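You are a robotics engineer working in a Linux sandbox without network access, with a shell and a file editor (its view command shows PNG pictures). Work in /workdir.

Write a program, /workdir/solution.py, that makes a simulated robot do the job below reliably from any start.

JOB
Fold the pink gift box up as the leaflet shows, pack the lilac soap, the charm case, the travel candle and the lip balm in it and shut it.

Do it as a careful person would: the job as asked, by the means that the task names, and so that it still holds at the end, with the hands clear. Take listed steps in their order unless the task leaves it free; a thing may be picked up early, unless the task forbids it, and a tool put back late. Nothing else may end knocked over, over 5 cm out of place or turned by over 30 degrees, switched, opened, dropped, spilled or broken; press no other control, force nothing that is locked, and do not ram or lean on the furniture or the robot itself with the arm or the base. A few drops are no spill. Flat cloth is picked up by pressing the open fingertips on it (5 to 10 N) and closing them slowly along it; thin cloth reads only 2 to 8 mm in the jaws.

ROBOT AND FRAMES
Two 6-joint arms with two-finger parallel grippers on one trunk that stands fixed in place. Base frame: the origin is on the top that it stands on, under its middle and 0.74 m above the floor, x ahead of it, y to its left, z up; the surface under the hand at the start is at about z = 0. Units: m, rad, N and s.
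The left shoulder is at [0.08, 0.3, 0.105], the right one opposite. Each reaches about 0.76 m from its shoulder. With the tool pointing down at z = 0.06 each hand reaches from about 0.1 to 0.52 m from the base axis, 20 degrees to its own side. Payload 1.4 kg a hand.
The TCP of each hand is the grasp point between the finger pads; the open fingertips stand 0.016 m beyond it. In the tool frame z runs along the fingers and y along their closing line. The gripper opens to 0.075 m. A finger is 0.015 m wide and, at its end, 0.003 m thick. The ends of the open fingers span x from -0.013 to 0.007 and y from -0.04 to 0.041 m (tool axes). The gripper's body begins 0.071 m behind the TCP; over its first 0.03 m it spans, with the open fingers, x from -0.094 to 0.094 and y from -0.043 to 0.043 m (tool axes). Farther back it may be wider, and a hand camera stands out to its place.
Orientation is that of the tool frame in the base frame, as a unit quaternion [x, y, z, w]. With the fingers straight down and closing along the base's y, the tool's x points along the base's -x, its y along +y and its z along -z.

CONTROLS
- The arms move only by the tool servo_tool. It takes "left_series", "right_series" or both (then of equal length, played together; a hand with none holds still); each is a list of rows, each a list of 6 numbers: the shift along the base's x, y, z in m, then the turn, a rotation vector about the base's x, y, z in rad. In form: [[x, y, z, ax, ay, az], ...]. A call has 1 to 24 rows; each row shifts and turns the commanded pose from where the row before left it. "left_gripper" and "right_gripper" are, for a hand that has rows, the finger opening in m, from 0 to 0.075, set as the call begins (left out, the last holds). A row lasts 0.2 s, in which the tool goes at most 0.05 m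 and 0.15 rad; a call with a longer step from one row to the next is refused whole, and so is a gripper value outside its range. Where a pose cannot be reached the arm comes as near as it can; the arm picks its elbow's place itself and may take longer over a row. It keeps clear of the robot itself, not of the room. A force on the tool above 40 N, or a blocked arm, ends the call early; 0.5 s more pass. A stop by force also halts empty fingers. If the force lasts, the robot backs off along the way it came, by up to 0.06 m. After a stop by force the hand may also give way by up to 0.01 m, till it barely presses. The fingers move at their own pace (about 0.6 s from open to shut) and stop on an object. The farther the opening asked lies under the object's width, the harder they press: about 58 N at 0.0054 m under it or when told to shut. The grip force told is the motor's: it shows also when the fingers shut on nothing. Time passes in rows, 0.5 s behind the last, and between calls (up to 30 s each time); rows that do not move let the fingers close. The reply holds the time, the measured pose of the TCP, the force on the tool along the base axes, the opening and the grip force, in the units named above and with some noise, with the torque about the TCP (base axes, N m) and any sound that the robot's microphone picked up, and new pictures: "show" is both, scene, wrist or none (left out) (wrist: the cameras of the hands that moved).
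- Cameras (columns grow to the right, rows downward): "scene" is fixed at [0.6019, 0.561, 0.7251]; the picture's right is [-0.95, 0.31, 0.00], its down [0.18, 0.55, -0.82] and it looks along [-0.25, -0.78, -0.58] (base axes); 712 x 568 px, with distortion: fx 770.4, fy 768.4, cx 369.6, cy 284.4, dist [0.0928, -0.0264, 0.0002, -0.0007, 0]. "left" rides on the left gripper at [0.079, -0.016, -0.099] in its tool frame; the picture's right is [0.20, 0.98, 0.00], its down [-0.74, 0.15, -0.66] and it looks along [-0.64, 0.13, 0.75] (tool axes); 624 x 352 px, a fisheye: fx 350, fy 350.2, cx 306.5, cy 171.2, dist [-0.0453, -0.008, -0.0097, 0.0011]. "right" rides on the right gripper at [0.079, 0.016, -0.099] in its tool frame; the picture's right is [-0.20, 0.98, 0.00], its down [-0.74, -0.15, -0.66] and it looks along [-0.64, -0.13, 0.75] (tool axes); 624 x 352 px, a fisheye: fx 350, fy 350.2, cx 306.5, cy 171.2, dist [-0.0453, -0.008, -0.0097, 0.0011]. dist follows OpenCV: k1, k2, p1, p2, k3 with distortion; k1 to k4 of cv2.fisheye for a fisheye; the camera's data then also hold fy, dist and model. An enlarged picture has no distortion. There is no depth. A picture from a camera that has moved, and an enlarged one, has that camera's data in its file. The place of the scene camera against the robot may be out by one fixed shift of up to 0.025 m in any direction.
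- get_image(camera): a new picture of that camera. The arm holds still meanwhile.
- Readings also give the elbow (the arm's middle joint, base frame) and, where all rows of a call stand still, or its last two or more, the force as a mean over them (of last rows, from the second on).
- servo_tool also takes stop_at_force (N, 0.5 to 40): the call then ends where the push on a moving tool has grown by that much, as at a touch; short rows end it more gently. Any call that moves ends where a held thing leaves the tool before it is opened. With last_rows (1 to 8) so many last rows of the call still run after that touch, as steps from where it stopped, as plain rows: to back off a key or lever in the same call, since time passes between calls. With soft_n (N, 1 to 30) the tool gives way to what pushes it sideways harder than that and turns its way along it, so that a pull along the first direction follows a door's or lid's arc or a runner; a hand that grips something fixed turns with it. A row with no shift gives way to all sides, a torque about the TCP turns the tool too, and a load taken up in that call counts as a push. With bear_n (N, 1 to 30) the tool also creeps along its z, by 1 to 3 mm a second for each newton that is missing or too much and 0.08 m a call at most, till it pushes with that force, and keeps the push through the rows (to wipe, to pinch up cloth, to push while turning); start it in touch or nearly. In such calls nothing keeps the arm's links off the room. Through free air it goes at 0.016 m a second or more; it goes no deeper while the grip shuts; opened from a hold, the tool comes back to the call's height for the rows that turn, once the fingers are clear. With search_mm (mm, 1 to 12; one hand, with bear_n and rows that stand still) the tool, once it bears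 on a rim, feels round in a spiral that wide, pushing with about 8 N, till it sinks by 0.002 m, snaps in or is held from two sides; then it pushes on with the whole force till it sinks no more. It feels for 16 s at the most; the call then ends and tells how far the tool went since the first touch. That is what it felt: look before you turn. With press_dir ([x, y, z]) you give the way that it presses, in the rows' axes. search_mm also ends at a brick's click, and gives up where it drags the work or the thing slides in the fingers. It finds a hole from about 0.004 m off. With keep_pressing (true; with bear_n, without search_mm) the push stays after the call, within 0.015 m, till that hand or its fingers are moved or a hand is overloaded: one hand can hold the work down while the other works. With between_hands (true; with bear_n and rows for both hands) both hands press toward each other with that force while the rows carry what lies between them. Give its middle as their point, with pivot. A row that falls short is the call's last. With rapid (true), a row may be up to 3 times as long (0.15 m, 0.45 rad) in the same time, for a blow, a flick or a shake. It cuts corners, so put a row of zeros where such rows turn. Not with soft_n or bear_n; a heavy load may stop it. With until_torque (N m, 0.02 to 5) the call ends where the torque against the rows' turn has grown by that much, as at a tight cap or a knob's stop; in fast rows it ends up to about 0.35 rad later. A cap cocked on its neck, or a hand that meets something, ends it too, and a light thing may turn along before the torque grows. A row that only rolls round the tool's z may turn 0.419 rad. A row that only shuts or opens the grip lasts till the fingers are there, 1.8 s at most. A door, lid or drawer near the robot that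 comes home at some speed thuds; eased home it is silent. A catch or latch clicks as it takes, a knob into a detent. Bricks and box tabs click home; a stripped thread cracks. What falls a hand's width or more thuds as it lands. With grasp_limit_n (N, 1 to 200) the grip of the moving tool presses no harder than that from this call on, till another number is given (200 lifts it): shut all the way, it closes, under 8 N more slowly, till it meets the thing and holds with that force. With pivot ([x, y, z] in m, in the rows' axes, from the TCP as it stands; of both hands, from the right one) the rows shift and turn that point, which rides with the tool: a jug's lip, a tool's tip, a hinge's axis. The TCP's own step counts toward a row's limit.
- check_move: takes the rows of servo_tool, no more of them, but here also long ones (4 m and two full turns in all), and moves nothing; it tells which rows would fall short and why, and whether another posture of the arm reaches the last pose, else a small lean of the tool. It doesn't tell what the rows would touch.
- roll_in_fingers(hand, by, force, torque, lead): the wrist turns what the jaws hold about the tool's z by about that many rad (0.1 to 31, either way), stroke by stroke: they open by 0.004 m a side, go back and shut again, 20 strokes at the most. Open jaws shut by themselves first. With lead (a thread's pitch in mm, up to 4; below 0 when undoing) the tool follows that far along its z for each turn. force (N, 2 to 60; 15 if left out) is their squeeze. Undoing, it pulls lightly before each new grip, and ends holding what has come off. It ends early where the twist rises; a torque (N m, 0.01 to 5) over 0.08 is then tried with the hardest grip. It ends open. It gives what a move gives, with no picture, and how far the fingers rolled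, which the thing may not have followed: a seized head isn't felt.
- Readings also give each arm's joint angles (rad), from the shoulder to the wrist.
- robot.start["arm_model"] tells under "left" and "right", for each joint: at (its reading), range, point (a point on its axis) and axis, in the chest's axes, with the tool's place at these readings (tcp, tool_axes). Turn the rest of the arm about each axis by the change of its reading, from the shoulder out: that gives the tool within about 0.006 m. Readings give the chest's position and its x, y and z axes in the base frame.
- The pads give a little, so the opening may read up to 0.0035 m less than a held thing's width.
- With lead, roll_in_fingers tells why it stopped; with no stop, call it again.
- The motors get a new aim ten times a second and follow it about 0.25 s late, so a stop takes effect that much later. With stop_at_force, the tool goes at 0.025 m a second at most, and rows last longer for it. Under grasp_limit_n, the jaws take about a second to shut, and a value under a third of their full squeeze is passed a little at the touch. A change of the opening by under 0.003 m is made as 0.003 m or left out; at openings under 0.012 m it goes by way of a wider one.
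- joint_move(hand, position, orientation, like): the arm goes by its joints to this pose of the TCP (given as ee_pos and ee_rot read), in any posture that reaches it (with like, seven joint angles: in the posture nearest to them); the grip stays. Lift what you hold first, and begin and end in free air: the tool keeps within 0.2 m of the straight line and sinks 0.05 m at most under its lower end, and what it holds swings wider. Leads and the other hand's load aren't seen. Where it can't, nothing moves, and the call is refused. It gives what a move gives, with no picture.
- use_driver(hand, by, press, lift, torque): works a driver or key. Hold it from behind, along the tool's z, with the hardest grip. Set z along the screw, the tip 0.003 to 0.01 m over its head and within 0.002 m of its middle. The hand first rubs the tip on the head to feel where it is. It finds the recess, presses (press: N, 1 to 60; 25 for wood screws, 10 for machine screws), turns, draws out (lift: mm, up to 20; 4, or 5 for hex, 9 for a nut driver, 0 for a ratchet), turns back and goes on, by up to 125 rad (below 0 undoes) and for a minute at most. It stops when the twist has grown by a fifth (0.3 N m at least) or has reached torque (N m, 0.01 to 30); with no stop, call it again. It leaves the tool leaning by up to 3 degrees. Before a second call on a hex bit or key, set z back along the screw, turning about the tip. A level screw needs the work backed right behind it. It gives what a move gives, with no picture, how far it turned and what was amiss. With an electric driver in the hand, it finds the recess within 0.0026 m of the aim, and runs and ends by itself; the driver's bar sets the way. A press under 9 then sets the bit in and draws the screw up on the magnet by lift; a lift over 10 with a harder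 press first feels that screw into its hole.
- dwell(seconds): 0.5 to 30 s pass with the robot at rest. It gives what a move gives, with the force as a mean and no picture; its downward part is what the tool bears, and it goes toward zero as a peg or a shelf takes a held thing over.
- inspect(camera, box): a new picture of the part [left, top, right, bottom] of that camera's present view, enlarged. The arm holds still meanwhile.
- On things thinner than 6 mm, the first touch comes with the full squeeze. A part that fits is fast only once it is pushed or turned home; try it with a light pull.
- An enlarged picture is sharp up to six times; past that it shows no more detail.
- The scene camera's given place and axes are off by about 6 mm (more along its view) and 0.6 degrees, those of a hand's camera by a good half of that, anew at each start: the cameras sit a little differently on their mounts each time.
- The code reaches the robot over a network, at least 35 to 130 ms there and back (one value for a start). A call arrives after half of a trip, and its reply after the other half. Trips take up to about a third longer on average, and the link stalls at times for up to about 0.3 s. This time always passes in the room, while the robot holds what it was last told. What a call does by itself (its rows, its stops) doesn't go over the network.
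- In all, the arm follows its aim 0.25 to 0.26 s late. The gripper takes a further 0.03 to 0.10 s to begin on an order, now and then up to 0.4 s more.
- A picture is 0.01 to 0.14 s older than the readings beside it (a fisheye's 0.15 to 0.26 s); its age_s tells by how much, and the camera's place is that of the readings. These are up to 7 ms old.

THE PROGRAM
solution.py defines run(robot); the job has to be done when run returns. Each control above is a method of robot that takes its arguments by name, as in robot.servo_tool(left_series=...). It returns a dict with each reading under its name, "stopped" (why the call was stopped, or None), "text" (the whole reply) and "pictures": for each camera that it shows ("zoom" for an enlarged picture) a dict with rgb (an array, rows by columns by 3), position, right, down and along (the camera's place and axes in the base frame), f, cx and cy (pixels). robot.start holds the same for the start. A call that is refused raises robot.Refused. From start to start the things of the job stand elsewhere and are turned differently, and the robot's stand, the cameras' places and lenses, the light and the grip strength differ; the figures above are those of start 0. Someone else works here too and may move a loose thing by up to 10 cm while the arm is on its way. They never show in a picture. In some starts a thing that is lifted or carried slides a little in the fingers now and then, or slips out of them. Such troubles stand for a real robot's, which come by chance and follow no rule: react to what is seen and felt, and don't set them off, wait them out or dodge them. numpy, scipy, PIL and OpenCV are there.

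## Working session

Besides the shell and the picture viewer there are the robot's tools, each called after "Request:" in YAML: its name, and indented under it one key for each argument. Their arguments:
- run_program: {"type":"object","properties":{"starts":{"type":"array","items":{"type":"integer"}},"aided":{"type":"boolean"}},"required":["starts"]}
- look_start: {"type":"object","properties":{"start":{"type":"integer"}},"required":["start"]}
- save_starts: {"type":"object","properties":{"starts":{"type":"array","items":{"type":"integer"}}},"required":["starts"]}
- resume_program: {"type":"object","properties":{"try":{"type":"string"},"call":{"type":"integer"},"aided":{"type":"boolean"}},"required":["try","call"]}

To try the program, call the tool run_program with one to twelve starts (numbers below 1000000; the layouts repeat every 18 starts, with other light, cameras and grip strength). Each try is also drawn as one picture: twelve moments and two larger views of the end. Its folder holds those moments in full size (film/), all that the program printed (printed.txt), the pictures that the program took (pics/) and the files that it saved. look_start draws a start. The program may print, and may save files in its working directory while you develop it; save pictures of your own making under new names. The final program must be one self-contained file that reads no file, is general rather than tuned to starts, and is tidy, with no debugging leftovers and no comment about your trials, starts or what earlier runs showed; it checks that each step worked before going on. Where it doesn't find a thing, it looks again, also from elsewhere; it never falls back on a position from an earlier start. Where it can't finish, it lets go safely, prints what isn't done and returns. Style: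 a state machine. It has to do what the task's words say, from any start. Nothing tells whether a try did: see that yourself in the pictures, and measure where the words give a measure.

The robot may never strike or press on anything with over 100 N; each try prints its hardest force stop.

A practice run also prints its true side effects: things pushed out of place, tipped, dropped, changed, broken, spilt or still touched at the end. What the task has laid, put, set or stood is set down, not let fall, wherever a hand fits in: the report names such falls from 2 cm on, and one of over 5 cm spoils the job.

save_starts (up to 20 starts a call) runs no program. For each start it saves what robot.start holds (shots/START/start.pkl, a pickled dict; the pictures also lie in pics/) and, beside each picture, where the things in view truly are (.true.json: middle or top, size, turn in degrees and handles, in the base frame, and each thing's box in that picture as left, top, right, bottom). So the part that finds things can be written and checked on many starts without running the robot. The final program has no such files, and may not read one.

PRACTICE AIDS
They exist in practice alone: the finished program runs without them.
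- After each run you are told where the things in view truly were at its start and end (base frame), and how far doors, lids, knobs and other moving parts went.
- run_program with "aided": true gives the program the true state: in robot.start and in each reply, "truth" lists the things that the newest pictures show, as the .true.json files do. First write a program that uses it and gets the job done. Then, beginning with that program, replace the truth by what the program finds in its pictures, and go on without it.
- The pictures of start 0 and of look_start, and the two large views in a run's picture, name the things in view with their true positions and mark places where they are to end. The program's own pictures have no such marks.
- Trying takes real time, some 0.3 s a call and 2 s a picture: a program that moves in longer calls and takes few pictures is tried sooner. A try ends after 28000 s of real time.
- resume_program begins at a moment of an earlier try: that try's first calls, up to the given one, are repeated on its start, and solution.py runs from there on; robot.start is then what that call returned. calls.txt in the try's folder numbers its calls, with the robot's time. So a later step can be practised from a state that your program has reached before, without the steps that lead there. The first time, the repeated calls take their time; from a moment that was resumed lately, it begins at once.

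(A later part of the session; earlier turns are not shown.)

Request:
run_program:
  starts: [40,38,58,56,76,74,94,92]
  aided: true

```text
start 40: the program ran to its end; ended at 73 s after 58 calls; force stops 0; side effects: none; picture: runs/076_start40/film.png
truly, at the start (base frame, m): pink gift box middle [0.279, -0.375, 0.002], turned -18.0 degrees; lilac soap middle [0.154, -0.106, 0.013], turned -106.0 degrees; pink gift box inside top [0.279, -0.374, 0.003], turned -18.0 degrees; charm case middle [0.037, -0.109, 0.015], turned -102.0 degrees; travel candle middle [0.477, -0.445, 0.014], turned 169.0 degrees; lip balm middle [0.28, -0.601, 0.012], turned -128.0 degrees; pink gift box right back ear middle [0.413, -0.326, 0.002], turned to 0.0 degrees (shut 90.0, open 0.0); pink gift box right lid wing middle [0.429, -0.241, 0.002], turned to 0.0 degrees (shut 90.0, open 0.0); pink gift box back wall middle [0.305, -0.291, 0.002], turned to -0.0 degrees (shut 90.0, open 0.0); pink gift box lid middle [0.33, -0.212, 0.002], turned to -0.0 degrees (shut 90.0, open 0.0); pink gift box right side middle [0.386, -0.41, 0.002], turned to 0.0 degrees (shut 90.0, open 0.0); pink gift box lid flap middle [0.354, -0.137, 0.002], turned to 0.0 degrees (shut 90.0, open 0.0); pink gift box left lid wing middle [0.233, -0.178, 0.002], turned to 0.0 degrees (shut 90.0, open 0.0); pink gift box left back ear middle [0.197, -0.258, 0.002], turned to 0.0 degrees (shut 90.0, open 0.0); pink gift box right front ear middle [0.359, -0.496, 0.002], turned to -0.0 degrees (shut 90.0, open 0.0); pink gift box front wall middle [0.252, -0.459, 0.002], turned to -0.0 degrees (shut 90.0, open 0.0)
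truly, at the end (base frame, m): pink gift box middle [0.279, -0.375, 0.002], turned -18.0 degrees; lilac soap middle [0.646, -0.335, 0.013], turned -45.0 degrees; charm case middle [0.037, -0.109, 0.015], turned -102.0 degrees; travel candle middle [0.477, -0.445, 0.014], turned 169.0 degrees; lip balm middle [0.28, -0.601, 0.012], turned -128.0 degrees; pink gift box right back ear middle [0.413, -0.326, 0.002], turned to 0.0 degrees (shut 90.0, open 0.0); pink gift box right side middle [0.386, -0.41, 0.002], turned to 0.0 degrees (shut 90.0, open 0.0); pink gift box right lid wing middle [0.43, -0.241, 0.002], turned to -0.0 degrees (shut 90.0, open 0.0); pink gift box right front ear middle [0.359, -0.496, 0.002], turned to 0.0 degrees (shut 90.0, open 0.0); pink gift box back wall middle [0.306, -0.291, 0.002], turned to 0.0 degrees (shut 90.0, open 0.0); pink gift box lid middle [0.331, -0.212, 0.002], turned to -0.0 degrees (shut 90.0, open 0.0); pink gift box front wall middle [0.252, -0.459, 0.002], turned to 0.0 degrees (shut 90.0, open 0.0); pink gift box lid flap middle [0.355, -0.137, 0.002], turned to -0.0 degrees (shut 90.0, open 0.0); pink gift box wall top middle [0.244, -0.483, 0.002], turned to -0.0 degrees (shut 90.0, open 0.0); pink gift box inner wall middle [0.237, -0.506, 0.002], turned to -0.0 degrees (shut 90.0, open 0.0); leaflet middle [0.451, 0.013, 0.133], turned -50.0 degrees
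truly, parts that move: pink gift box right back ear turns from 90 (shut) to 0 (open) degrees: 0 at the start, 0 to 0 on the way, 0 at the end; pink gift box right lid wing turns from 90 (shut) to 0 (open) degrees: 0 at the start, 0 to 0 on the way, -0 at the end; pink gift box back wall turns from 90 (shut) to 0 (open) degrees: -0 at the start, -0 to 0.1 on the way, 0 at the end; pink gift box lid turns from 90 (shut) to 0 (open) degrees: -0 at the start, -0 to -0 on the way, -0 at the end; pink gift box right side turns from 90 (shut) to 0 (open) degrees: 0 at the start, 0 to 0 on the way, 0 at the end; pink gift box lid flap turns from 90 (shut) to 0 (open) degrees: 0 at the start, 0 to 0 on the way, -0 at the end; pink gift box left lid wing turns from 90 (shut) to 0 (open) degrees: 0 at the start, 0 to 0 on the way, -0 at the end; pink gift box left back ear turns from 90 (shut) to 0 (open) degrees: 0 at the start, 0 to 0 on the way, 0 at the end

start 38: the program ran to its end; ended at 1429 s after 881 calls; force stops 0; side effects: none; picture: runs/076_start38/film.png
truly, at the start (base frame, m): pink gift box middle [0.262, 0.269, 0.002], turned -110.0 degrees; lilac soap middle [0.514, 0.425, 0.013], turned -10.0 degrees; pink gift box inside top [0.263, 0.269, 0.003], turned -110.0 degrees; charm case middle [0.47, 0.541, 0.015], turned 48.0 degrees; travel candle middle [0.183, 0.087, 0.014], turned 58.0 degrees; lip balm middle [0.131, 0.042, 0.012], turned -72.0 degrees; pink gift box left front ear middle [0.214, 0.406, 0.002], turned to -0.0 degrees (shut 90.0, open 0.0); leaflet middle [0.5, -0.023, 0.133], turned -141.0 degrees; pink gift box left side middle [0.299, 0.376, 0.002], turned to 0.0 degrees (shut 90.0, open 0.0); pink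 gift box inner wall middle [0.132, 0.315, 0.002], turned to 0.0 degrees (shut 90.0, open 0.0); pink gift box wall top middle [0.155, 0.307, 0.002], turned to -0.0 degrees (shut 90.0, open 0.0); pink gift box front wall middle [0.178, 0.299, 0.002], turned to -0.0 degrees (shut 90.0, open 0.0); pink gift box left back ear middle [0.382, 0.346, 0.002], turned to 0.0 degrees (shut 90.0, open 0.0); pink gift box right lid wing middle [0.391, 0.114, 0.002], turned to 0.0 degrees (shut 90.0, open 0.0); pink gift box right front ear middle [0.139, 0.193, 0.002], turned to -0.0 degrees (shut 90.0, open 0.0); pink gift box back wall middle [0.345, 0.24, 0.002], turned to -0.0 degrees (shut 90.0, open 0.0)
truly, at the end (base frame, m): pink gift box middle [0.24, 0.077, 0.002], turned -33.0 degrees; lilac soap middle [0.2, 0.106, 0.016], turned 147.0 degrees; pink gift box inside top [0.241, 0.078, 0.003], turned -33.0 degrees; charm case middle [0.278, 0.033, 0.018], turned -32.0 degrees; travel candle middle [0.269, 0.102, 0.017], turned -5.0 degrees; lip balm middle [0.241, 0.049, 0.015], turned 46.0 degrees; pink gift box lid flap middle [0.272, 0.126, 0.168], turned to 38.0 degrees (shut 90.0, open 0.0); pink gift box wall top middle [0.206, 0.024, 0.045], turned to 76.6 degrees (shut 90.0, open 0.0); pink gift box left lid wing middle [0.204, 0.18, 0.096], turned to 89.6 degrees (shut 90.0, open 0.0); pink gift box left front ear middle [0.151, 0.059, 0.024], turned to 89.5 degrees (shut 90.0, open 0.0); pink gift box lid middle [0.285, 0.146, 0.096], turned to 48.9 degrees (shut 90.0, open 0.0); pink gift box inner wall middle [0.208, 0.027, 0.025], turned to 102.2 degrees (shut 90.0, open 0.0); pink gift box left side middle [0.163, 0.127, 0.023], turned to 88.7 degrees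 (shut 90.0, open 0.0); pink gift box front wall middle [0.204, 0.021, 0.023], turned to 89.5 degrees (shut 90.0, open 0.0); pink gift box left back ear middle [0.219, 0.168, 0.023], turned to 86.9 degrees (shut 90.0, open 0.0); pink gift box right lid wing middle [0.349, 0.085, 0.096], turned to 90.0 degrees (shut 90.0, open 0.0)
truly, parts that move: pink gift box left front ear turns from 90 (shut) to 0 (open) degrees: -0 at the start, -1.3 to 133.5 on the way, 89.5 at the end; pink gift box left side turns from 90 (shut) to 0 (open) degrees: 0 at the start, 0 to 136.5 on the way, 88.7 at the end; pink gift box inner wall turns from 90 (shut) to 0 (open) degrees: 0 at the start, -0.1 to 112 on the way, 102.2 at the end; pink gift box wall top turns from 90 (shut) to 0 (open) degrees: -0 at the start, -0.1 to 82.4 on the way, 76.6 at the end; pink gift box front wall turns from 90 (shut) to 0 (open) degrees: -0 at the start, -0 to 90.7 on the way, 89.5 at the end; pink gift box left back ear turns from 90 (shut) to 0 (open) degrees: 0 at the start, -2.5 to 166 on the way, 86.9 at the end; pink gift box right lid wing turns from 90 (shut) to 0 (open) degrees: 0 at the start, 0 to 172 on the way, 90 at the end; pink gift box right front ear turns from 90 (shut) to 0 (open) degrees: -0 at the start, -2.5 to 152.7 on the way, 89.6 at the end

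start 58: the program ran to its end; ended at 614 s after 426 calls; force stops 0; side effects: none; picture: runs/076_start58/film.png
truly, at the start (base frame, m): pink gift box middle [0.279, -0.375, 0.002], turned -18.0 degrees; lilac soap middle [0.154, -0.106, 0.013], turned -106.0 degrees; pink gift box inside top [0.279, -0.374, 0.003], turned -18.0 degrees; charm case middle [0.037, -0.109, 0.015], turned -102.0 degrees; travel candle middle [0.477, -0.445, 0.014], turned 169.0 degrees; lip balm middle [0.28, -0.601, 0.012], turned -128.0 degrees; pink gift box right back ear middle [0.413, -0.326, 0.002], turned to 0.0 degrees (shut 90.0, open 0.0); pink gift box right lid wing middle [0.429, -0.241, 0.002], turned to 0.0 degrees (shut 90.0, open 0.0); pink gift box back wall middle [0.305, -0.291, 0.002], turned to -0.0 degrees (shut 90.0, open 0.0); pink gift box lid middle [0.33, -0.212, 0.002], turned to -0.0 degrees (shut 90.0, open 0.0); pink gift box right side middle [0.386, -0.41, 0.002], turned to 0.0 degrees (shut 90.0, open 0.0); pink gift box lid flap middle [0.354, -0.137, 0.002], turned to 0.0 degrees (shut 90.0, open 0.0); pink gift box left lid wing middle [0.233, -0.178, 0.002], turned to 0.0 degrees (shut 90.0, open 0.0); pink gift box left back ear middle [0.197, -0.258, 0.002], turned to 0.0 degrees (shut 90.0, open 0.0); pink gift box right front ear middle [0.359, -0.496, 0.002], turned to -0.0 degrees (shut 90.0, open 0.0); pink gift box front wall middle [0.252, -0.459, 0.002], turned to -0.0 degrees (shut 90.0, open 0.0)
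truly, at the end (base frame, m): pink gift box middle [0.317, -0.346, 0.002], turned 142.0 degrees; lilac soap middle [0.635, -0.319, 0.013], turned -44.0 degrees; pink gift box inside top [0.316, -0.348, 0.003], turned 142.0 degrees; charm case middle [0.643, -0.403, 0.015], turned 0.0 degrees; travel candle middle [0.604, -0.48, 0.014], turned 169.0 degrees; lip balm middle [0.571, -0.549, 0.012], turned -82.0 degrees; pink gift box left back ear middle [0.338, -0.445, 0.031], turned to 85.0 degrees (shut 90.0, open 0.0); pink gift box right back ear middle [0.217, -0.351, 0.031], turned to 85.6 degrees (shut 90.0, open 0.0); pink gift box back wall middle [0.263, -0.416, 0.002], turned to -0.3 degrees (shut 90.0, open 0.0); pink gift box left side middle [0.396, -0.407, 0.022], turned to 68.6 degrees (shut 90.0, open 0.0); pink gift box right side middle [0.239, -0.286, 0.022], turned to 69.0 degrees (shut 90.0, open 0.0); pink gift box lid middle [0.213, -0.482, 0.002], turned to 0.0 degrees (shut 90.0, open 0.0); pink gift box left front ear middle [0.418, -0.337, 0.031], turned to 77.9 degrees (shut 90.0, open 0.0); pink gift box right front ear middle [0.302, -0.242, 0.031], turned to 67.7 degrees (shut 90.0, open 0.0); pink gift box left lid wing middle [0.293, -0.547, 0.002], turned to 0.9 degrees (shut 90.0, open 0.0); pink gift box right lid wing middle [0.129, -0.421, 0.002], turned to 0.5 degrees (shut 90.0, open 0.0)
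truly, parts that move: pink gift box right back ear turns from 90 (shut) to 0 (open) degrees: 0 at the start, -1.6 to 164.7 on the way, 85.6 at the end; pink gift box right lid wing turns from 90 (shut) to 0 (open) degrees: 0 at the start, 0 to 0.5 on the way, 0.5 at the end; pink gift box back wall turns from 90 (shut) to 0 (open) degrees: -0 at the start, -0.8 to 1.2 on the way, -0.3 at the end; pink gift box lid turns from 90 (shut) to 0 (open) degrees: -0 at the start, -0.2 to 0.5 on the way, 0 at the end; pink gift box right side turns from 90 (shut) to 0 (open) degrees: 0 at the start, 0 to 136.1 on the way, 69 at the end; pink gift box lid flap turns from 90 (shut) to 0 (open) degrees: 0 at the start, 0 to 0 on the way, 0 at the end; pink gift box left lid wing turns from 90 (shut) to 0 (open) degrees: 0 at the start, 0 to 0.9 on the way, 0.9 at the end; pink gift box left back ear turns from 90 (shut) to 0 (open) degrees: 0 at the start, -1.4 to 165 on the way, 85 at the end

start 56: the program ran to its end; ended at 464 s after 296 calls; force stops 6, the hardest at 40 N; side effects: none; picture: runs/076_start56/film.png
truly, at the start (base frame, m): pink gift box middle [0.262, 0.269, 0.002], turned -110.0 degrees; lilac soap middle [0.514, 0.425, 0.013], turned -10.0 degrees; pink gift box inside top [0.263, 0.269, 0.003], turned -110.0 degrees; charm case middle [0.47, 0.541, 0.015], turned 48.0 degrees; travel candle middle [0.183, 0.087, 0.014], turned 58.0 degrees; lip balm middle [0.131, 0.042, 0.012], turned -72.0 degrees; pink gift box left front ear middle [0.214, 0.406, 0.002], turned to -0.0 degrees (shut 90.0, open 0.0); leaflet middle [0.5, -0.023, 0.133], turned -141.0 degrees; pink gift box left side middle [0.299, 0.376, 0.002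], turned to 0.0 degrees (shut 90.0, open 0.0); pink gift box inner wall middle [0.132, 0.315, 0.002], turned to 0.0 degrees (shut 90.0, open 0.0); pink gift box wall top middle [0.155, 0.307, 0.002], turned to -0.0 degrees (shut 90.0, open 0.0); pink gift box front wall middle [0.178, 0.299, 0.002], turned to -0.0 degrees (shut 90.0, open 0.0); pink gift box left back ear middle [0.382, 0.346, 0.002], turned to 0.0 degrees (shut 90.0, open 0.0); pink gift box right lid wing middle [0.391, 0.114, 0.002], turned to 0.0 degrees (shut 90.0, open 0.0); pink gift box right front ear middle [0.139, 0.193, 0.002], turned to -0.0 degrees (shut 90.0, open 0.0); pink gift box back wall middle [0.345, 0.24, 0.002], turned to -0.0 degrees (shut 90.0, open 0.0)
truly, at the end (base frame, m): pink gift box middle [0.356, 0.485, 0.002], turned 17.0 degrees; lilac soap middle [0.633, 0.291, 0.013], turned -136.0 degrees; pink gift box inside top [0.355, 0.487, 0.003], turned 17.0 degrees; charm case middle [0.636, 0.376, 0.015], turned -1.0 degrees; travel candle middle [0.629, 0.451, 0.014], turned 178.0 degrees; lip balm middle [0.58, 0.519, 0.012], turned 92.0 degrees; pink gift box left back ear middle [0.222, 0.536, 0.002], turned to 0.9 degrees (shut 90.0, open 0.0); pink gift box left lid wing middle [0.206, 0.622, 0.002], turned to 0.4 degrees (shut 90.0, open 0.0); pink gift box left side middle [0.247, 0.452, 0.002], turned to 0.5 degrees (shut 90.0, open 0.0); pink gift box back wall middle [0.33, 0.57, 0.002], turned to 0.0 degrees (shut 90.0, open 0.0); pink gift box lid middle [0.305, 0.649, 0.002], turned to 0.1 degrees (shut 90.0, open 0.0); pink gift box left front ear middle [0.274, 0.366, 0.002], turned to -0.1 degrees (shut 90.0, open 0.0); pink gift box lid flap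 middle [0.282, 0.724, 0.002], turned to 0.0 degrees (shut 90.0, open 0.0); pink gift box front wall middle [0.382, 0.401, 0.002], turned to 0.0 degrees (shut 90.0, open 0.0); pink gift box right back ear middle [0.432, 0.601, 0.016], turned to 0.3 degrees (shut 90.0, open 0.0); pink gift box wall top middle [0.389, 0.377, 0.002], turned to 0.0 degrees (shut 90.0, open 0.0)
truly, parts that move: pink gift box left front ear turns from 90 (shut) to 0 (open) degrees: -0 at the start, -0.1 to 0.3 on the way, -0.1 at the end; pink gift box left side turns from 90 (shut) to 0 (open) degrees: 0 at the start, 0 to 1.2 on the way, 0.5 at the end; pink gift box inner wall turns from 90 (shut) to 0 (open) degrees: 0 at the start, 0 to 0 on the way, 0 at the end; pink gift box wall top turns from 90 (shut) to 0 (open) degrees: -0 at the start, -0 to -0 on the way, 0 at the end; pink gift box front wall turns from 90 (shut) to 0 (open) degrees: -0 at the start, -0.2 to 0.4 on the way, 0 at the end; pink gift box left back ear turns from 90 (shut) to 0 (open) degrees: 0 at the start, 0 to 1.7 on the way, 0.9 at the end; pink gift box right lid wing turns from 90 (shut) to 0 (open) degrees: 0 at the start, 0 to 0.4 on the way, 0.4 at the end; pink gift box right front ear turns from 90 (shut) to 0 (open) degrees: -0 at the start, -0.9 to 0.3 on the way, -0.2 at the end

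start 76: the program ran to its end; ended at 69 s after 58 calls; force stops 0; side effects: none; picture: runs/076_start76/film.png
truly, at the start (base frame, m): pink gift box middle [0.279, -0.375, 0.002], turned -18.0 degrees; lilac soap middle [0.154, -0.106, 0.013], turned -106.0 degrees; pink gift box inside top [0.279, -0.374, 0.003], turned -18.0 degrees; charm case middle [0.037, -0.109, 0.015], turned -102.0 degrees; travel candle middle [0.477, -0.445, 0.014], turned 169.0 degrees; lip balm middle [0.28, -0.601, 0.012], turned -128.0 degrees; pink gift box right back ear middle [0.413, -0.326, 0.002], turned to 0.0 degrees (shut 90.0, open 0.0); pink gift box right lid wing middle [0.429, -0.241, 0.002], turned to 0.0 degrees (shut 90.0, open 0.0); pink gift box back wall middle [0.305, -0.291, 0.002], turned to -0.0 degrees (shut 90.0, open 0.0); pink gift box lid middle [0.33, -0.212, 0.002], turned to -0.0 degrees (shut 90.0, open 0.0); pink gift box right side middle [0.386, -0.41, 0.002], turned to 0.0 degrees (shut 90.0, open 0.0); pink gift box lid flap middle [0.354, -0.137, 0.002], turned to 0.0 degrees (shut 90.0, open 0.0); pink gift box left lid wing middle [0.233, -0.178, 0.002], turned to 0.0 degrees (shut 90.0, open 0.0); pink gift box left back ear middle [0.197, -0.258, 0.002], turned to 0.0 degrees (shut 90.0, open 0.0); pink gift box right front ear middle [0.359, -0.496, 0.002], turned to -0.0 degrees (shut 90.0, open 0.0); pink gift box front wall middle [0.252, -0.459, 0.002], turned to -0.0 degrees (shut 90.0, open 0.0)
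truly, at the end (base frame, m): pink gift box middle [0.279, -0.375, 0.002], turned -18.0 degrees; lilac soap middle [0.645, -0.309, 0.013], turned -45.0 degrees; charm case middle [0.037, -0.109, 0.015], turned -102.0 degrees; travel candle middle [0.477, -0.445, 0.014], turned 169.0 degrees; lip balm middle [0.28, -0.601, 0.012], turned -128.0 degrees; pink gift box right back ear middle [0.413, -0.326, 0.002], turned to 0.1 degrees (shut 90.0, open 0.0); pink gift box right lid wing middle [0.429, -0.241, 0.002], turned to -0.0 degrees (shut 90.0, open 0.0); pink gift box right side middle [0.386, -0.41, 0.002], turned to 0.0 degrees (shut 90.0, open 0.0); pink gift box right front ear middle [0.359, -0.496, 0.002], turned to -0.0 degrees (shut 90.0, open 0.0); pink gift box back wall middle [0.305, -0.291, 0.002], turned to 0.0 degrees (shut 90.0, open 0.0); pink gift box lid middle [0.33, -0.212, 0.002], turned to -0.0 degrees (shut 90.0, open 0.0); pink gift box lid flap middle [0.354, -0.137, 0.002], turned to 0.0 degrees (shut 90.0, open 0.0); pink gift box front wall middle [0.252, -0.459, 0.002], turned to 0.0 degrees (shut 90.0, open 0.0); pink gift box wall top middle [0.244, -0.483, 0.002], turned to -0.0 degrees (shut 90.0, open 0.0); leaflet middle [0.451, 0.013, 0.133], turned -50.0 degrees; pink gift box inner wall middle [0.237, -0.506, 0.002], turned to -0.0 degrees (shut 90.0, open 0.0)
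truly, parts that move: pink gift box right back ear turns from 90 (shut) to 0 (open) degrees: 0 at the start, 0 to 0.1 on the way, 0.1 at the end; pink gift box right lid wing turns from 90 (shut) to 0 (open) degrees: 0 at the start, 0 to 0 on the way, -0 at the end; pink gift box back wall turns from 90 (shut) to 0 (open) degrees: -0 at the start, -0 to 0.1 on the way, 0 at the end; pink gift box lid turns from 90 (shut) to 0 (open) degrees: -0 at the start, -0 to -0 on the way, -0 at the end; pink gift box right side turns from 90 (shut) to 0 (open) degrees: 0 at the start, 0 to 0 on the way, 0 at the end; pink gift box lid flap turns from 90 (shut) to 0 (open) degrees: 0 at the start, 0 to 0 on the way, 0 at the end; pink gift box left lid wing turns from 90 (shut) to 0 (open) degrees: 0 at the start, 0 to 0 on the way, 0 at the end; pink gift box left back ear turns from 90 (shut) to 0 (open) degrees: 0 at the start, 0 to 0.1 on the way, 0.1 at the end

start 74: the program ran to its end; ended at 1322 s after 828 calls; force stops 0; side effects: none; picture: runs/076_start74/film.png
truly, at the start (base frame, m): pink gift box middle [0.262, 0.269, 0.002], turned -110.0 degrees; lilac soap middle [0.514, 0.425, 0.013], turned -10.0 degrees; pink gift box inside top [0.263, 0.269, 0.003], turned -110.0 degrees; charm case middle [0.47, 0.541, 0.015], turned 48.0 degrees; travel candle middle [0.183, 0.087, 0.014], turned 58.0 degrees; lip balm middle [0.131, 0.042, 0.012], turned -72.0 degrees; pink gift box left front ear middle [0.214, 0.406, 0.002], turned to -0.0 degrees (shut 90.0, open 0.0); leaflet middle [0.5, -0.023, 0.133], turned -141.0 degrees; pink gift box left side middle [0.299, 0.376, 0.002], turned to 0.0 degrees (shut 90.0, open 0.0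); pink gift box inner wall middle [0.132, 0.315, 0.002], turned to 0.0 degrees (shut 90.0, open 0.0); pink gift box wall top middle [0.155, 0.307, 0.002], turned to -0.0 degrees (shut 90.0, open 0.0); pink gift box front wall middle [0.178, 0.299, 0.002], turned to -0.0 degrees (shut 90.0, open 0.0); pink gift box left back ear middle [0.382, 0.346, 0.002], turned to 0.0 degrees (shut 90.0, open 0.0); pink gift box right lid wing middle [0.391, 0.114, 0.002], turned to 0.0 degrees (shut 90.0, open 0.0); pink gift box right front ear middle [0.139, 0.193, 0.002], turned to -0.0 degrees (shut 90.0, open 0.0); pink gift box back wall middle [0.345, 0.24, 0.002], turned to -0.0 degrees (shut 90.0, open 0.0)
truly, at the end (base frame, m): pink gift box middle [0.232, 0.077, 0.002], turned -30.0 degrees; lilac soap middle [0.19, 0.101, 0.016], turned 152.0 degrees; pink gift box inside top [0.233, 0.078, 0.003], turned -30.0 degrees; charm case middle [0.27, 0.036, 0.018], turned -30.0 degrees; travel candle middle [0.67, 0.45, 0.014], turned -147.0 degrees; lip balm middle [0.584, 0.522, 0.012], turned 92.0 degrees; pink gift box left lid wing middle [0.241, 0.264, 0.045], turned to 90.2 degrees (shut 90.0, open 0.0); pink gift box left side middle [0.153, 0.123, 0.023], turned to 88.5 degrees (shut 90.0, open 0.0); pink gift box wall top middle [0.2, 0.022, 0.045], turned to 79.0 degrees (shut 90.0, open 0.0); pink gift box left back ear middle [0.206, 0.167, 0.024], turned to 85.5 degrees (shut 90.0, open 0.0); pink gift box lid flap middle [0.351, 0.281, 0.06], turned to 42.8 degrees (shut 90.0, open 0.0); pink gift box lid middle [0.317, 0.221, 0.029], turned to -0.8 degrees (shut 90.0, open 0.0); pink gift box right lid wing middle [0.391, 0.176, 0.045], turned to 90.2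 degrees (shut 90.0, open 0.0); pink gift box inner wall middle [0.202, 0.025, 0.025], turned to 99.9 degrees (shut 90.0, open 0.0); pink gift box back wall middle [0.276, 0.152, 0.007], turned to 15.8 degrees (shut 90.0, open 0.0); pink gift box front wall middle [0.198, 0.019, 0.023], turned to 89.4 degrees (shut 90.0, open 0.0)
truly, parts that move: pink gift box left front ear turns from 90 (shut) to 0 (open) degrees: -0 at the start, -1.3 to 133.1 on the way, 89.5 at the end; pink gift box left side turns from 90 (shut) to 0 (open) degrees: 0 at the start, 0 to 136.4 on the way, 88.5 at the end; pink gift box inner wall turns from 90 (shut) to 0 (open) degrees: 0 at the start, 0 to 117.5 on the way, 99.9 at the end; pink gift box wall top turns from 90 (shut) to 0 (open) degrees: -0 at the start, -0 to 82.3 on the way, 79 at the end; pink gift box front wall turns from 90 (shut) to 0 (open) degrees: -0 at the start, -0 to 90.7 on the way, 89.4 at the end; pink gift box left back ear turns from 90 (shut) to 0 (open) degrees: 0 at the start, -2.8 to 165.3 on the way, 85.5 at the end; pink gift box right lid wing turns from 90 (shut) to 0 (open) degrees: 0 at the start, 0 to 172 on the way, 90.2 at the end; pink gift box right front ear turns from 90 (shut) to 0 (open) degrees: -0 at the start, -1.8 to 154.6 on the way, 89.5 at the end

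start 94: the program ran to its end; ended at 1263 s after 829 calls; force stops 1, the hardest at 40 N; side effects: none; picture: runs/076_start94/film.png
truly, at the start (base frame, m): pink gift box middle [0.279, -0.375, 0.002], turned -18.0 degrees; lilac soap middle [0.154, -0.106, 0.013], turned -106.0 degrees; pink gift box inside top [0.279, -0.374, 0.003], turned -18.0 degrees; travel candle middle [0.477, -0.445, 0.014], turned 169.0 degrees; lip balm middle [0.28, -0.601, 0.012], turned -128.0 degrees; pink gift box right back ear middle [0.413, -0.326, 0.002], turned to 0.0 degrees (shut 90.0, open 0.0); pink gift box right lid wing middle [0.429, -0.241, 0.002], turned to 0.0 degrees (shut 90.0, open 0.0); pink gift box back wall middle [0.305, -0.291, 0.002], turned to -0.0 degrees (shut 90.0, open 0.0); pink gift box lid middle [0.33, -0.212, 0.002], turned to -0.0 degrees (shut 90.0, open 0.0); pink gift box right side middle [0.386, -0.41, 0.002], turned to 0.0 degrees (shut 90.0, open 0.0); pink gift box lid flap middle [0.354, -0.137, 0.002], turned to 0.0 degrees (shut 90.0, open 0.0); pink gift box left lid wing middle [0.233, -0.178, 0.002], turned to 0.0 degrees (shut 90.0, open 0.0); pink gift box left back ear middle [0.197, -0.258, 0.002], turned to 0.0 degrees (shut 90.0, open 0.0); pink gift box right front ear middle [0.359, -0.496, 0.002], turned to -0.0 degrees (shut 90.0, open 0.0); pink gift box front wall middle [0.252, -0.459, 0.002], turned to -0.0 degrees (shut 90.0, open 0.0); pink gift box left side middle [0.171, -0.341, 0.002], turned to 0.0 degrees (shut 90.0, open 0.0)
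truly, at the end (base frame, m): pink gift box middle [0.244, -0.074, 0.002], turned -151.0 degrees; lilac soap middle [0.203, -0.091, 0.016], turned 30.0 degrees; pink gift box inside top [0.245, -0.075, 0.003], turned -151.0 degrees; charm case middle [0.283, -0.034, 0.018], turned 120.0 degrees; travel candle middle [0.276, -0.107, 0.017], turned -86.0 degrees; lip balm middle [0.235, -0.054, 0.015], turned -48.0 degrees; pink gift box right side middle [0.164, -0.119, 0.023], turned to 89.6 degrees (shut 90.0, open 0.0); pink gift box right front ear middle [0.157, -0.05, 0.023], turned to 89.5 degrees (shut 90.0, open 0.0); pink gift box wall top middle [0.213, -0.018, 0.045], turned to 78.2 degrees (shut 90.0, open 0.0); pink gift box inner wall middle [0.215, -0.022, 0.025], turned to 100.6 degrees (shut 90.0, open 0.0); pink gift box front wall middle [0.211, -0.016, 0.023], turned to 89.5 degrees (shut 90.0, open 0.0); pink gift box right back ear middle [0.217, -0.164, 0.023], turned to 85.5 degrees (shut 90.0, open 0.0); pink gift box left front ear middle [0.269, 0.013, 0.023], turned to 89.6 degrees (shut 90.0, open 0.0); pink gift box back wall middle [0.287, -0.15, 0.007], turned to 15.5 degrees (shut 90.0, open 0.0); pink gift box left side middle [0.324, -0.029, 0.023], turned to 89.8 degrees (shut 90.0, open 0.0); pink gift box left back ear middle [0.335, -0.098, 0.023], turned to 84.1 degrees (shut 90.0, open 0.0)
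truly, parts that move: pink gift box right back ear turns from 90 (shut) to 0 (open) degrees: 0 at the start, -1.4 to 165.2 on the way, 85.5 at the end; pink gift box right lid wing turns from 90 (shut) to 0 (open) degrees: 0 at the start, 0 to 172 on the way, 89.2 at the end; pink gift box back wall turns from 90 (shut) to 0 (open) degrees: -0 at the start, -0.9 to 17.1 on the way, 15.5 at the end; pink gift box lid turns from 90 (shut) to 0 (open) degrees: -0 at the start, -0.7 to 12.3 on the way, -0.7 at the end; pink gift box right side turns from 90 (shut) to 0 (open) degrees: 0 at the start, 0 to 136.1 on the way, 89.6 at the end; pink gift box lid flap turns from 90 (shut) to 0 (open) degrees: 0 at the start, 0 to 54.2 on the way, 42.3 at the end; pink gift box left lid wing turns from 90 (shut) to 0 (open) degrees: 0 at the start, 0 to 172 on the way, 89.7 at the end; pink gift box left back ear turns from 90 (shut) to 0 (open) degrees: 0 at the start, -1.4 to 164.9 on the way, 84.1 at the end

start 92: the program ran to its end; ended at 1341 s after 853 calls; force stops 0; side effects: none; picture: runs/076_start92/film.png
truly, at the start (base frame, m): pink gift box middle [0.262, 0.269, 0.002], turned -110.0 degrees; lilac soap middle [0.514, 0.425, 0.013], turned -10.0 degrees; pink gift box inside top [0.263, 0.269, 0.003], turned -110.0 degrees; charm case middle [0.47, 0.541, 0.015], turned 48.0 degrees; travel candle middle [0.183, 0.087, 0.014], turned 58.0 degrees; lip balm middle [0.131, 0.042, 0.012], turned -72.0 degrees; pink gift box left front ear middle [0.214, 0.406, 0.002], turned to -0.0 degrees (shut 90.0, open 0.0); leaflet middle [0.5, -0.023, 0.133], turned -141.0 degrees; pink gift box left side middle [0.299, 0.376, 0.002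], turned to 0.0 degrees (shut 90.0, open 0.0); pink gift box inner wall middle [0.132, 0.315, 0.002], turned to 0.0 degrees (shut 90.0, open 0.0); pink gift box wall top middle [0.155, 0.307, 0.002], turned to -0.0 degrees (shut 90.0, open 0.0); pink gift box front wall middle [0.178, 0.299, 0.002], turned to -0.0 degrees (shut 90.0, open 0.0); pink gift box left back ear middle [0.382, 0.346, 0.002], turned to 0.0 degrees (shut 90.0, open 0.0); pink gift box right lid wing middle [0.391, 0.114, 0.002], turned to 0.0 degrees (shut 90.0, open 0.0); pink gift box right front ear middle [0.139, 0.193, 0.002], turned to -0.0 degrees (shut 90.0, open 0.0); pink gift box back wall middle [0.345, 0.24, 0.002], turned to -0.0 degrees (shut 90.0, open 0.0)
truly, at the end (base frame, m): pink gift box middle [0.234, 0.075, 0.002], turned -30.0 degrees; pink gift box inside top [0.235, 0.076, 0.003], turned -30.0 degrees; pink gift box lid middle [0.237, 0.081, 0.047], turned to 90.8 degrees (shut 90.0, open 0.0); pink gift box wall top middle [0.202, 0.02, 0.045], turned to 80.0 degrees (shut 90.0, open 0.0); pink gift box lid flap middle [0.206, 0.027, 0.032], turned to 88.2 degrees (shut 90.0, open 0.0); pink gift box left front ear middle [0.146, 0.052, 0.024], turned to 89.5 degrees (shut 90.0, open 0.0); pink gift box left lid wing middle [0.16, 0.122, 0.031], turned to 89.5 degrees (shut 90.0, open 0.0); pink gift box inner wall middle [0.204, 0.023, 0.025], turned to 98.9 degrees (shut 90.0, open 0.0); pink gift box front wall middle [0.2, 0.017, 0.023], turned to 89.4 degrees (shut 90.0, open 0.0); pink gift box left side middle [0.154, 0.121, 0.023], turned to 88.7 degrees (shut 90.0, open 0.0); pink gift box left back ear middle [0.207, 0.163, 0.023], turned to 89.3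 degrees (shut 90.0, open 0.0); pink gift box back wall middle [0.268, 0.133, 0.023], turned to 86.8 degrees (shut 90.0, open 0.0); pink gift box right lid wing middle [0.311, 0.035, 0.031], turned to 90.0 degrees (shut 90.0, open 0.0); pink gift box right side middle [0.313, 0.029, 0.023], turned to 89.7 degrees (shut 90.0, open 0.0); leaflet middle [0.496, -0.021, 0.133], turned -142.0 degrees
truly, parts that move: pink gift box left front ear turns from 90 (shut) to 0 (open) degrees: -0 at the start, -1.4 to 134.7 on the way, 89.5 at the end; pink gift box left side turns from 90 (shut) to 0 (open) degrees: 0 at the start, 0 to 136 on the way, 88.7 at the end; pink gift box inner wall turns from 90 (shut) to 0 (open) degrees: 0 at the start, 0 to 115.6 on the way, 98.9 at the end; pink gift box wall top turns from 90 (shut) to 0 (open) degrees: -0 at the start, -0 to 84.1 on the way, 80 at the end; pink gift box front wall turns from 90 (shut) to 0 (open) degrees: -0 at the start, -0 to 90.7 on the way, 89.4 at the end; pink gift box left back ear turns from 90 (shut) to 0 (open) degrees: 0 at the start, -1.4 to 164.4 on the way, 89.3 at the end; pink gift box right lid wing turns from 90 (shut) to 0 (open) degrees: 0 at the start, 0 to 172 on the way, 90 at the end; pink gift box right front ear turns from 90 (shut) to 0 (open) degrees: -0 at the start, -1.4 to 150.2 on the way, 89.5 at the end
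```

```bash
cd /workdir; ./out . '*' '!!|END|Error|>>|File' | cut -c1-200
```

```text
#### 076_start38
  >> 473 heard: click, click
  >> 843 reach, approached as far as the arm can: row 8 (row 8: the arm would meet the other arm; short by 0.015 m and 0.122 rad)
!! TROUBLE an arm fell short of its path ['press_home', 'travel', 'play']
  >> 851 reach, approached as far as the arm can: row 7 (row 7: the arm would meet the other arm; short by 0.004 m and 0.035 rad)
!! TROUBLE an arm fell short of its path ['press_home', 'travel', 'play']
  >> 858 reach, approached as far as the arm can: row 8 (row 8: the arm would meet the other arm; short by 0.015 m and 0.122 rad)
!! TROUBLE an arm fell short of its path ['press_home', 'travel', 'play']
  >> 865 reach, approached as far as the arm can: row 8 (row 8: the arm would meet the other arm; short by 0.014 m and 0.122 rad)
!! TROUBLE an arm fell short of its path ['press_home', 'travel', 'play']
  >> 872  reach, approached as far as the arm can: row 8 (row 8: the arm would meet the other arm; short by 0.018 m and 0.14 rad)
!! TROUBLE an arm fell short of its path ['press_home', 'travel', 'play']
  >> 879  reach, approached as far as the arm can: row 8 (row 8: the arm would meet the other arm; short by 0.017 m and 0.14 rad)
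!! TROUBLE an arm fell short of its path ['press_home', 'travel', 'play']
== END recover 880 t1428 (241,-77,2) h123 ba=51 li=49 tu=38 be+87 w+90 be-89 w-90
#### 076_start40
!! CRASH Traceback (most recent call last):
  File "solution.py", line 2137, in step
  File "solution.py", line 1610, in clear_table
  File "solution.py", line 1629, in park
  File "solution.py", line 2263, in carry
KeyError: 'lilac soap'
== END clear_table 56 t72 (279,-375,2) h-108 
#### 076_start56
!! TROUBLE stopped in row 3 (left hand): the force on the tool passed its limit at 40 N (the readings are from after the stop); the commanded pose is now the measured one
!! TROUBLE stopped in row 3 (left hand): the force on the tool passed its limit at 40 N (the readings are from after the stop); the commanded pose is now the measured one
!! TROUBLE stopped in row 3 (left hand): the force on the tool passed its limit at 40 N (the readings are from after the stop); the commanded pose is now the measured one
!! TROUBLE stopped in row 3 (left hand): the force on the tool passed its limit at 40 N (the readings are from after the stop); the commanded pose is now the measured one
!! TROUBLE stopped in row 3 (left hand): the force on the tool passed its limit at 40 N (the readings are from after the stop); the commanded pose is now the measured one
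!! TROUBLE stopped in row 3 (left hand): the force on the tool passed its limit at 40 N (the readings are from after the stop); the commanded pose is now the measured one
== END recover 295 t464 (355,-486,2) h73 s-44
#### 076_start58
!! TROUBLE no hand can move the box ['raise_front', 'shift_box']
!! TROUBLE no hand can move the box ['raise_front', 'shift_box']
!! TROUBLE no hand can move the box ['raise_front', 'shift_box']
!! TROUBLE no hand can move the box ['raise_front', 'shift_box']
!! TROUBLE no hand can move the box ['raise_front', 'shift_box']
!! TROUBLE no hand can move the box ['raise_front', 'shift_box']
== END recover 425 t613 (317,-346,2) h52 s+69 fe+68 be+86 s-69 fe-78 be-85
#### 076_start74
  >> 485 heard: click, click
!! TROUBLE the travel candle is not held square ['pack', 'carry', 'carry', 'pick', 'pick', 'check_load']
!! TROUBLE the travel candle is not held square ['pack', 'carry', 'carry', 'pick', 'pick', 'check_load']
!! TROUBLE there is no place to put the travel candle aside ['pack', 'park']
!! TROUBLE there is no place to put the travel candle aside ['pack', 'park']
!! TROUBLE there is no place to put the travel candle aside ['pack', 'park']
!! TROUBLE there is no place to put the travel candle aside ['pack', 'park']
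== END recover 827 t1319 (232,-77,2) h120 ba=16 tu=43 be+86 w+90 be-85 w-90
#### 076_start76
!! CRASH Traceback (most recent call last):
  File "solution.py", line 2137, in step
  File "solution.py", line 1610, in clear_table
  File "solution.py", line 1629, in park
  File "solution.py", line 2263, in carry
KeyError: 'lilac soap'
== END clear_table 56 t69 (279,-375,2) h-108 
#### 076_start92
  >> 477 heard: click, click
  >> 820 each, approached as far as the arm can: row 10 (row 10: the arm would meet the other arm; short by 0.01 m and 0.105 rad)
!! TROUBLE an arm fell short of its path ['press_home', 'travel', 'play']
  >> 828 reach, approached as far as the arm can: row 8 (row 8: the arm would meet the other arm; short by 0.016 m and 0.122 rad)
!! TROUBLE an arm fell short of its path ['press_home', 'travel', 'play']
  >> 830 f reach, approached as far as the arm can: row 2 (row 2: the arm would meet the other arm; short by 0.009 m and 0.0 rad)
!! TROUBLE an arm fell short of its path ['recover', 'recover', 'let_go', 'rise', 'play']
  >> 837 reach, approached as far as the arm can: row 8 (row 8: the arm would meet the other arm; short by 0.011 m and 0.087 rad)
!! TROUBLE an arm fell short of its path ['press_home', 'travel', 'play']
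  >> 844  reach, approached as far as the arm can: row 8 (row 8: the arm would meet the other arm; short by 0.009 m and 0.07 rad)
!! TROUBLE an arm fell short of its path ['press_home', 'travel', 'play']
  >> 851  reach, approached as far as the arm can: row 8 (row 8: the arm would meet the other arm; short by 0.009 m and 0.07 rad)
!! TROUBLE an arm fell short of its path ['press_home', 'travel', 'play']
== END recover 852 t1341 (234,-75,2) h120 ba=87 li=91 tu=88 be+89 w+90 be-89 w-90
#### 076_start94
!! TROUBLE stopped in row 2 (right hand): the force on the tool passed its limit at 40 N (the readings are from after the stop); the commanded pose is now the measured on
!! TROUBLE the lip balm is not held square ['clear_table', 'park', 'carry', 'carry', 'pick', 'pick', 'check_load']
  >> 541 heard: click, click
!! TROUBLE the fingers do not get down beside the lilac soap ['pack', 'carry', 'carry', 'pick', 'pick']
!! TROUBLE the fingers do not get down beside the travel candle ['pack', 'carry', 'carry', 'pick', 'pick']
!! TROUBLE the fingers do not get down beside the travel candle ['pack', 'carry', 'carry', 'pick', 'pick']
!! CRASH Traceback (most recent call last):
  File "solution.py", line 2272, in step
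  File "solution.py", line 2137, in step
  File "solution.py", line 1995, in pack
  File "solution.py", line 2263, in carry
KeyError: 'lip balm'
== END pack 828 t1263 (244,-74,2) h119 ba=16 tu=42 be+86 w+89 be-84 w-90
```

```bash
cd /workdir && ./out . 38 | sed -n '/== raise_lid/,$p' | grep -v '>>\|TROUBLE' | head -24; ./out . 56 | sed -n '/== calibrate/,$p' | grep -v 'look' | head -24;  ./out . 94 | grep -v ' look' | sed -n '1,24p;/== pack/,$p'
```

```text
== raise_lid 803 t1321 (231,-64,2) h119 ba=16 tu=42 be+86 w+90 be-85 w-90
  . look 812 r q0.66 +1 -3 -0.3
  . look 823 l q0.43 +7 -2 +0.1
== tuck_in 823 t1355 (239,-74,2) h120 ba=91 li=60 tu=43 be+90 w+90 be-85 w-90
  . look 842 lr q0.34 +14 -15 -0.4 to 86/77 ba 90/51 li 88/49 tu 86/38
== check_lid 842 t1379 (240,-77,2) h123 ba=51 li=49 tu=38 be+87 w+90 be-89 w-90
== press_home 842 t1379 (240,-77,2) h123 ba=51 li=49 tu=38 be+87 w+90 be-89 w-90
== recover 843 t1383 (241,-77,2) h123 ba=51 li=49 tu=38 be+87 w+90 be-89 w-90
   843  (241,-77,2) h123 ba=51 li=49 tu=38 be+87 w+90 be-89 w-90 | w 20.0 75.1 F [0, 0, 0] [0, 0, 0]
  . look 850 lr q0.36 +5 -10 -0.5 to 86/77 ba 71/51 li 97/49 tu 86/38
== check_lid 850 t1388 (240,-77,2) h123 ba=51 li=49 tu=38 be+87 w+90 be-89 w-90
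== press_home 850 t1388 (240,-77,2) h123 ba=51 li=49 tu=38 be+87 w+90 be-89 w-90
== recover 851 t1392 (241,-77,2) h123 ba=51 li=49 tu=38 be+87 w+90 be-89 w-90
   851  (241,-77,2) h123 ba=51 li=49 tu=38 be+87 w+90 be-89 w-90 | w 19.7 75.1 F [-2, 4, -3] [0, -1, 1]
  . look 857 lr q0.39 +4 -8 -0.3 to 86/77 ba 63/51 li 105/49 tu 86/38
== check_lid 857 t1397 (240,-77,2) h123 ba=51 li=49 tu=38 be+87 w+90 be-89 w-90
== press_home 857 t1397 (240,-77,2) h123 ba=51 li=49 tu=38 be+87 w+90 be-89 w-90
== recover 858 t1401 (241,-77,2) h123 ba=51 li=49 tu=38 be+87 w+90 be-89 w-90
   858  (241,-77,2) h123 ba=51 li=49 tu=38 be+87 w+90 be-89 w-90 | w 20.3 75.1 F [-1, 2, 0] [0, 0, 1]
  . look 864 lr q0.38 +3 -6 -0.2 to 86/77 li 111/49 tu 86/38
== check_lid 864 t1406 (240,-77,2) h123 ba=51 li=49 tu=38 be+87 w+90 be-89 w-90
== press_home 864 t1406 (240,-77,2) h123 ba=51 li=49 tu=38 be+87 w+90 be-89 w-90
== recover 865 t1410 (241,-77,2) h123 ba=51 li=49 tu=38 be+87 w+90 be-89 w-90
   865  (241,-77,2) h123 ba=51 li=49 tu=38 be+87 w+90 be-89 w-90 | w 20.5 75.1 F [-2, 1, -1] [1, 0, 1]
== calibrate 97 t134 (262,-269,2) h-160 
== overhang 125 t187 (262,-269,2) h-160 
== overhang 136 t206 (290,-442,2) h-142 
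== overhang 147 t228 (293,-375,2) h-136 
== overhang 159 t250 (313,-477,2) h-125 
== overhang 170 t271 (314,-388,2) h-115 
== overhang 182 t293 (333,-487,2) h-104 
== overhang 192 t310 (341,-522,2) h-99 
== overhang 202 t326 (346,-535,2) h-96 
== lift_sides 202 t326 (346,-535,2) h-96 
== lift_sides 213 t342 (397,-501,2) h-90 s-37
== overhang 213 t342 (397,-501,2) h-90 s-37
== overhang 227 t367 (326,-347,2) h77 s-45
== overhang 237 t384 (351,-452,2) h74 s-44
== overhang 247 t402 (356,-489,2) h74 s-44
== lift_sides 247 t402 (356,-489,2) h74 s-44
== recover 250 t407 (356,-489,2) h74 s-44
!! TROUBLE stopped in row 3 (left hand): the force on the tool passed its limit at 40 N (the readings are from after the stop); the commanded pose is now the measured one
   250  (356,-489,2) h74 s-44 | w 75.0 44.0 F [0, 0, 1] [0, 0, 0]
== lift_sides 257 t413 (357,-488,2) h74 s-44
== recover 261 t420 (357,-488,2) h74 s-44
!! TROUBLE stopped in row 3 (left hand): the force on the tool passed its limit at 40 N (the readings are from after the stop); the commanded pose is now the measured one
   261  (357,-488,2) h74 s-44 | w 75.0 44.0 F [0, 0, 0] [0, 0, 0]
== lift_sides 267 t425 (357,-487,2) h73 s-44
#### 076_start94
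== survey 1 t1 (279,-375,2) h-108 
  . gifts lilac [3, -1] charm [2, 1] trave [-1, 0] lip b [-1, 1]
== clear_table 18 t25 (279,-375,2) h-108 
  . pick r 12 level 5
  . put lilac [-1, -1] [ 0.28 -0.38] [  4. -50.]
== clear_table 37 t47 (278,-375,2) h-108 
  . pick r 40 level 5
  . put lilac [-5, -3] [ 0.62 -0.35] [-129.  274.]
== clear_table 55 t67 (281,-375,2) h-108 
== recover 61 t77 (281,-375,2) h-108 
!! TROUBLE stopped in row 2 (right hand): the force on the tool passed its limit at 40 N (the readings are from after the stop); the commanded pose is now the measured on
   61  (281,-375,2) h-108  | w 75.1 65.9 F [-1, 1, 1] [-1, 0, 1]
== survey 64 t79 (281,-375,2) h-108 
  . gifts lilac [-10, 2] charm [2, 1] trave [-2, 0] lip b [-1, 0]
== clear_table 81 t105 (281,-375,2) h-108 
  . pick r -12 level 5
  . put charm [-1, 0] [ 0.28 -0.38] [-16.  52.]
== clear_table 100 t128 (281,-377,2) h-108 
  . pick r 40 level 7
  . put charm [8, -2] [ 0.6  -0.45] [-41. 370.]
== clear_table 119 t153 (281,-377,2) h-108 
  . pick r 40 level 8
  . put trave [-8, 1] [ 0.58 -0.52] [ 86. 343.]
== pack 674 t1024 (164,-71,2) h148 ba=15 tu=42 be+86 w+89 be-84 w-90
== pack 690 t1051 (247,-78,2) h120 ba=15 tu=42 be+86 w+89 be-84 w-90
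  . gifts lilac [-10, 4] charm [-5, 0] trave [-1, -1] lip b [2, -9]
== recover 696 t1062 (247,-78,2) h120 ba=15 tu=42 be+86 w+89 be-84 w-90
!! TROUBLE the fingers do not get down beside the lilac soap ['pack', 'carry', 'carry', 'pick', 'pick']
   696  (247,-78,2) h120 ba=15 tu=42 be+86 w+89 be-84 w-90 | w 74.7 71.8 F [1, 0, 1] [-4, 2, -2]
== pack 702 t1071 (247,-78,2) h120 ba=15 tu=42 be+86 w+89 be-84 w-90
  . gifts lilac [-10, 1] charm [-5, 0] trave [-1, -1] lip b [2, -9]
  . pick r 40 level 5
  . put lilac [-4, -13] [ 0.2  -0.11] [12. -6.]
== pack 727 t1110 (247,-78,2) h120 ba=16 tu=42 be+86 w+89 be-84 w-90
  . gifts lilac [-6, -1] charm [-5, 0] trave [-1, -1] lip b [2, -9]
  . pick r 40 level 5
  . put charm [-5, -1] [ 0.28 -0.04] [ 2. -1.]
== pack 756 t1151 (247,-78,2) h120 ba=16 tu=42 be+86 w+89 be-84 w-90
  . gifts lilac [-7, -1] charm [-6, -1] trave [-1, -1] lip b [2, -9]
== recover 762 t1162 (247,-78,2) h120 ba=15 tu=42 be+86 w+89 be-84 w-90
!! TROUBLE the fingers do not get down beside the travel candle ['pack', 'carry', 'carry', 'pick', 'pick']
   762  (247,-78,2) h120 ba=15 tu=42 be+86 w+89 be-84 w-90 | w 74.7 68.1 F [0, -1, 1] [-2, 0, 0]
== pack 768 t1170 (247,-78,2) h120 ba=15 tu=42 be+86 w+89 be-84 w-90
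  . gifts lilac [-8, -3] charm [-8, 0] trave [1, -3] lip b [2, -9]
== recover 774 t1181 (247,-78,2) h120 ba=15 tu=42 be+86 w+89 be-84 w-90
!! TROUBLE the fingers do not get down beside the travel candle ['pack', 'carry', 'carry', 'pick', 'pick']
   774  (247,-78,2) h120 ba=15 tu=42 be+86 w+89 be-84 w-90 | w 74.7 68.1 F [0, 0, 1] [-1, 1, 0]
== pack 780 t1189 (247,-78,2) h120 ba=15 tu=42 be+86 w+89 be-84 w-90
  . gifts lilac [-6, -1] charm [-8, 0] trave [2, 4] lip b [2, -9]
  . pick r 40 level 5
  . put trave [-10, 7] [ 0.27 -0.1 ] [-7. -1.]
== pack 806 t1229 (247,-78,2) h120 ba=15 tu=42 be+86 w+89 be-84 w-90
  . gifts lilac [-7, -1] charm [-6, -1] trave [-5, 1] lip b [2, -9]
  . pick r 40 level 6
!! CRASH Traceback (most recent call last):
  File "solution.py", line 2272, in step
    say('==',s.state,s.robot.n,'t%.0f'%s.robot.clock,boxstr(s.robot.true)); return super().step()
                                                                                   ~~~~~~~~~~~~^^
  File "solution.py", line 2137, in step
    return getattr(self, self.state)()
           ~~~~~~~~~~~~~~~~~~~~~~~~~^^
  File "solution.py", line 1995, in pack
    self.carry(due[0], targets, BOX_LEAN)
    ~~~~~~~~~~^^^^^^^^^^^^^^^^^^^^^^^^^^^
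  File "solution.py", line 2263, in carry
    super().carry(name,*a); say('  . put',s.gifterr(name),s.gifts[name][:2,3].round(2),s.robot.true and name in s.robot.T and ((apply(invert(s.robot.true.place),vec(*s.ro
                                                          ~~~~~~~^^^^^^
KeyError: 'lip balm'
== END pack 828 t1263 (244,-74,2) h119 ba=16 tu=42 be+86 w+89 be-84 w-90
```

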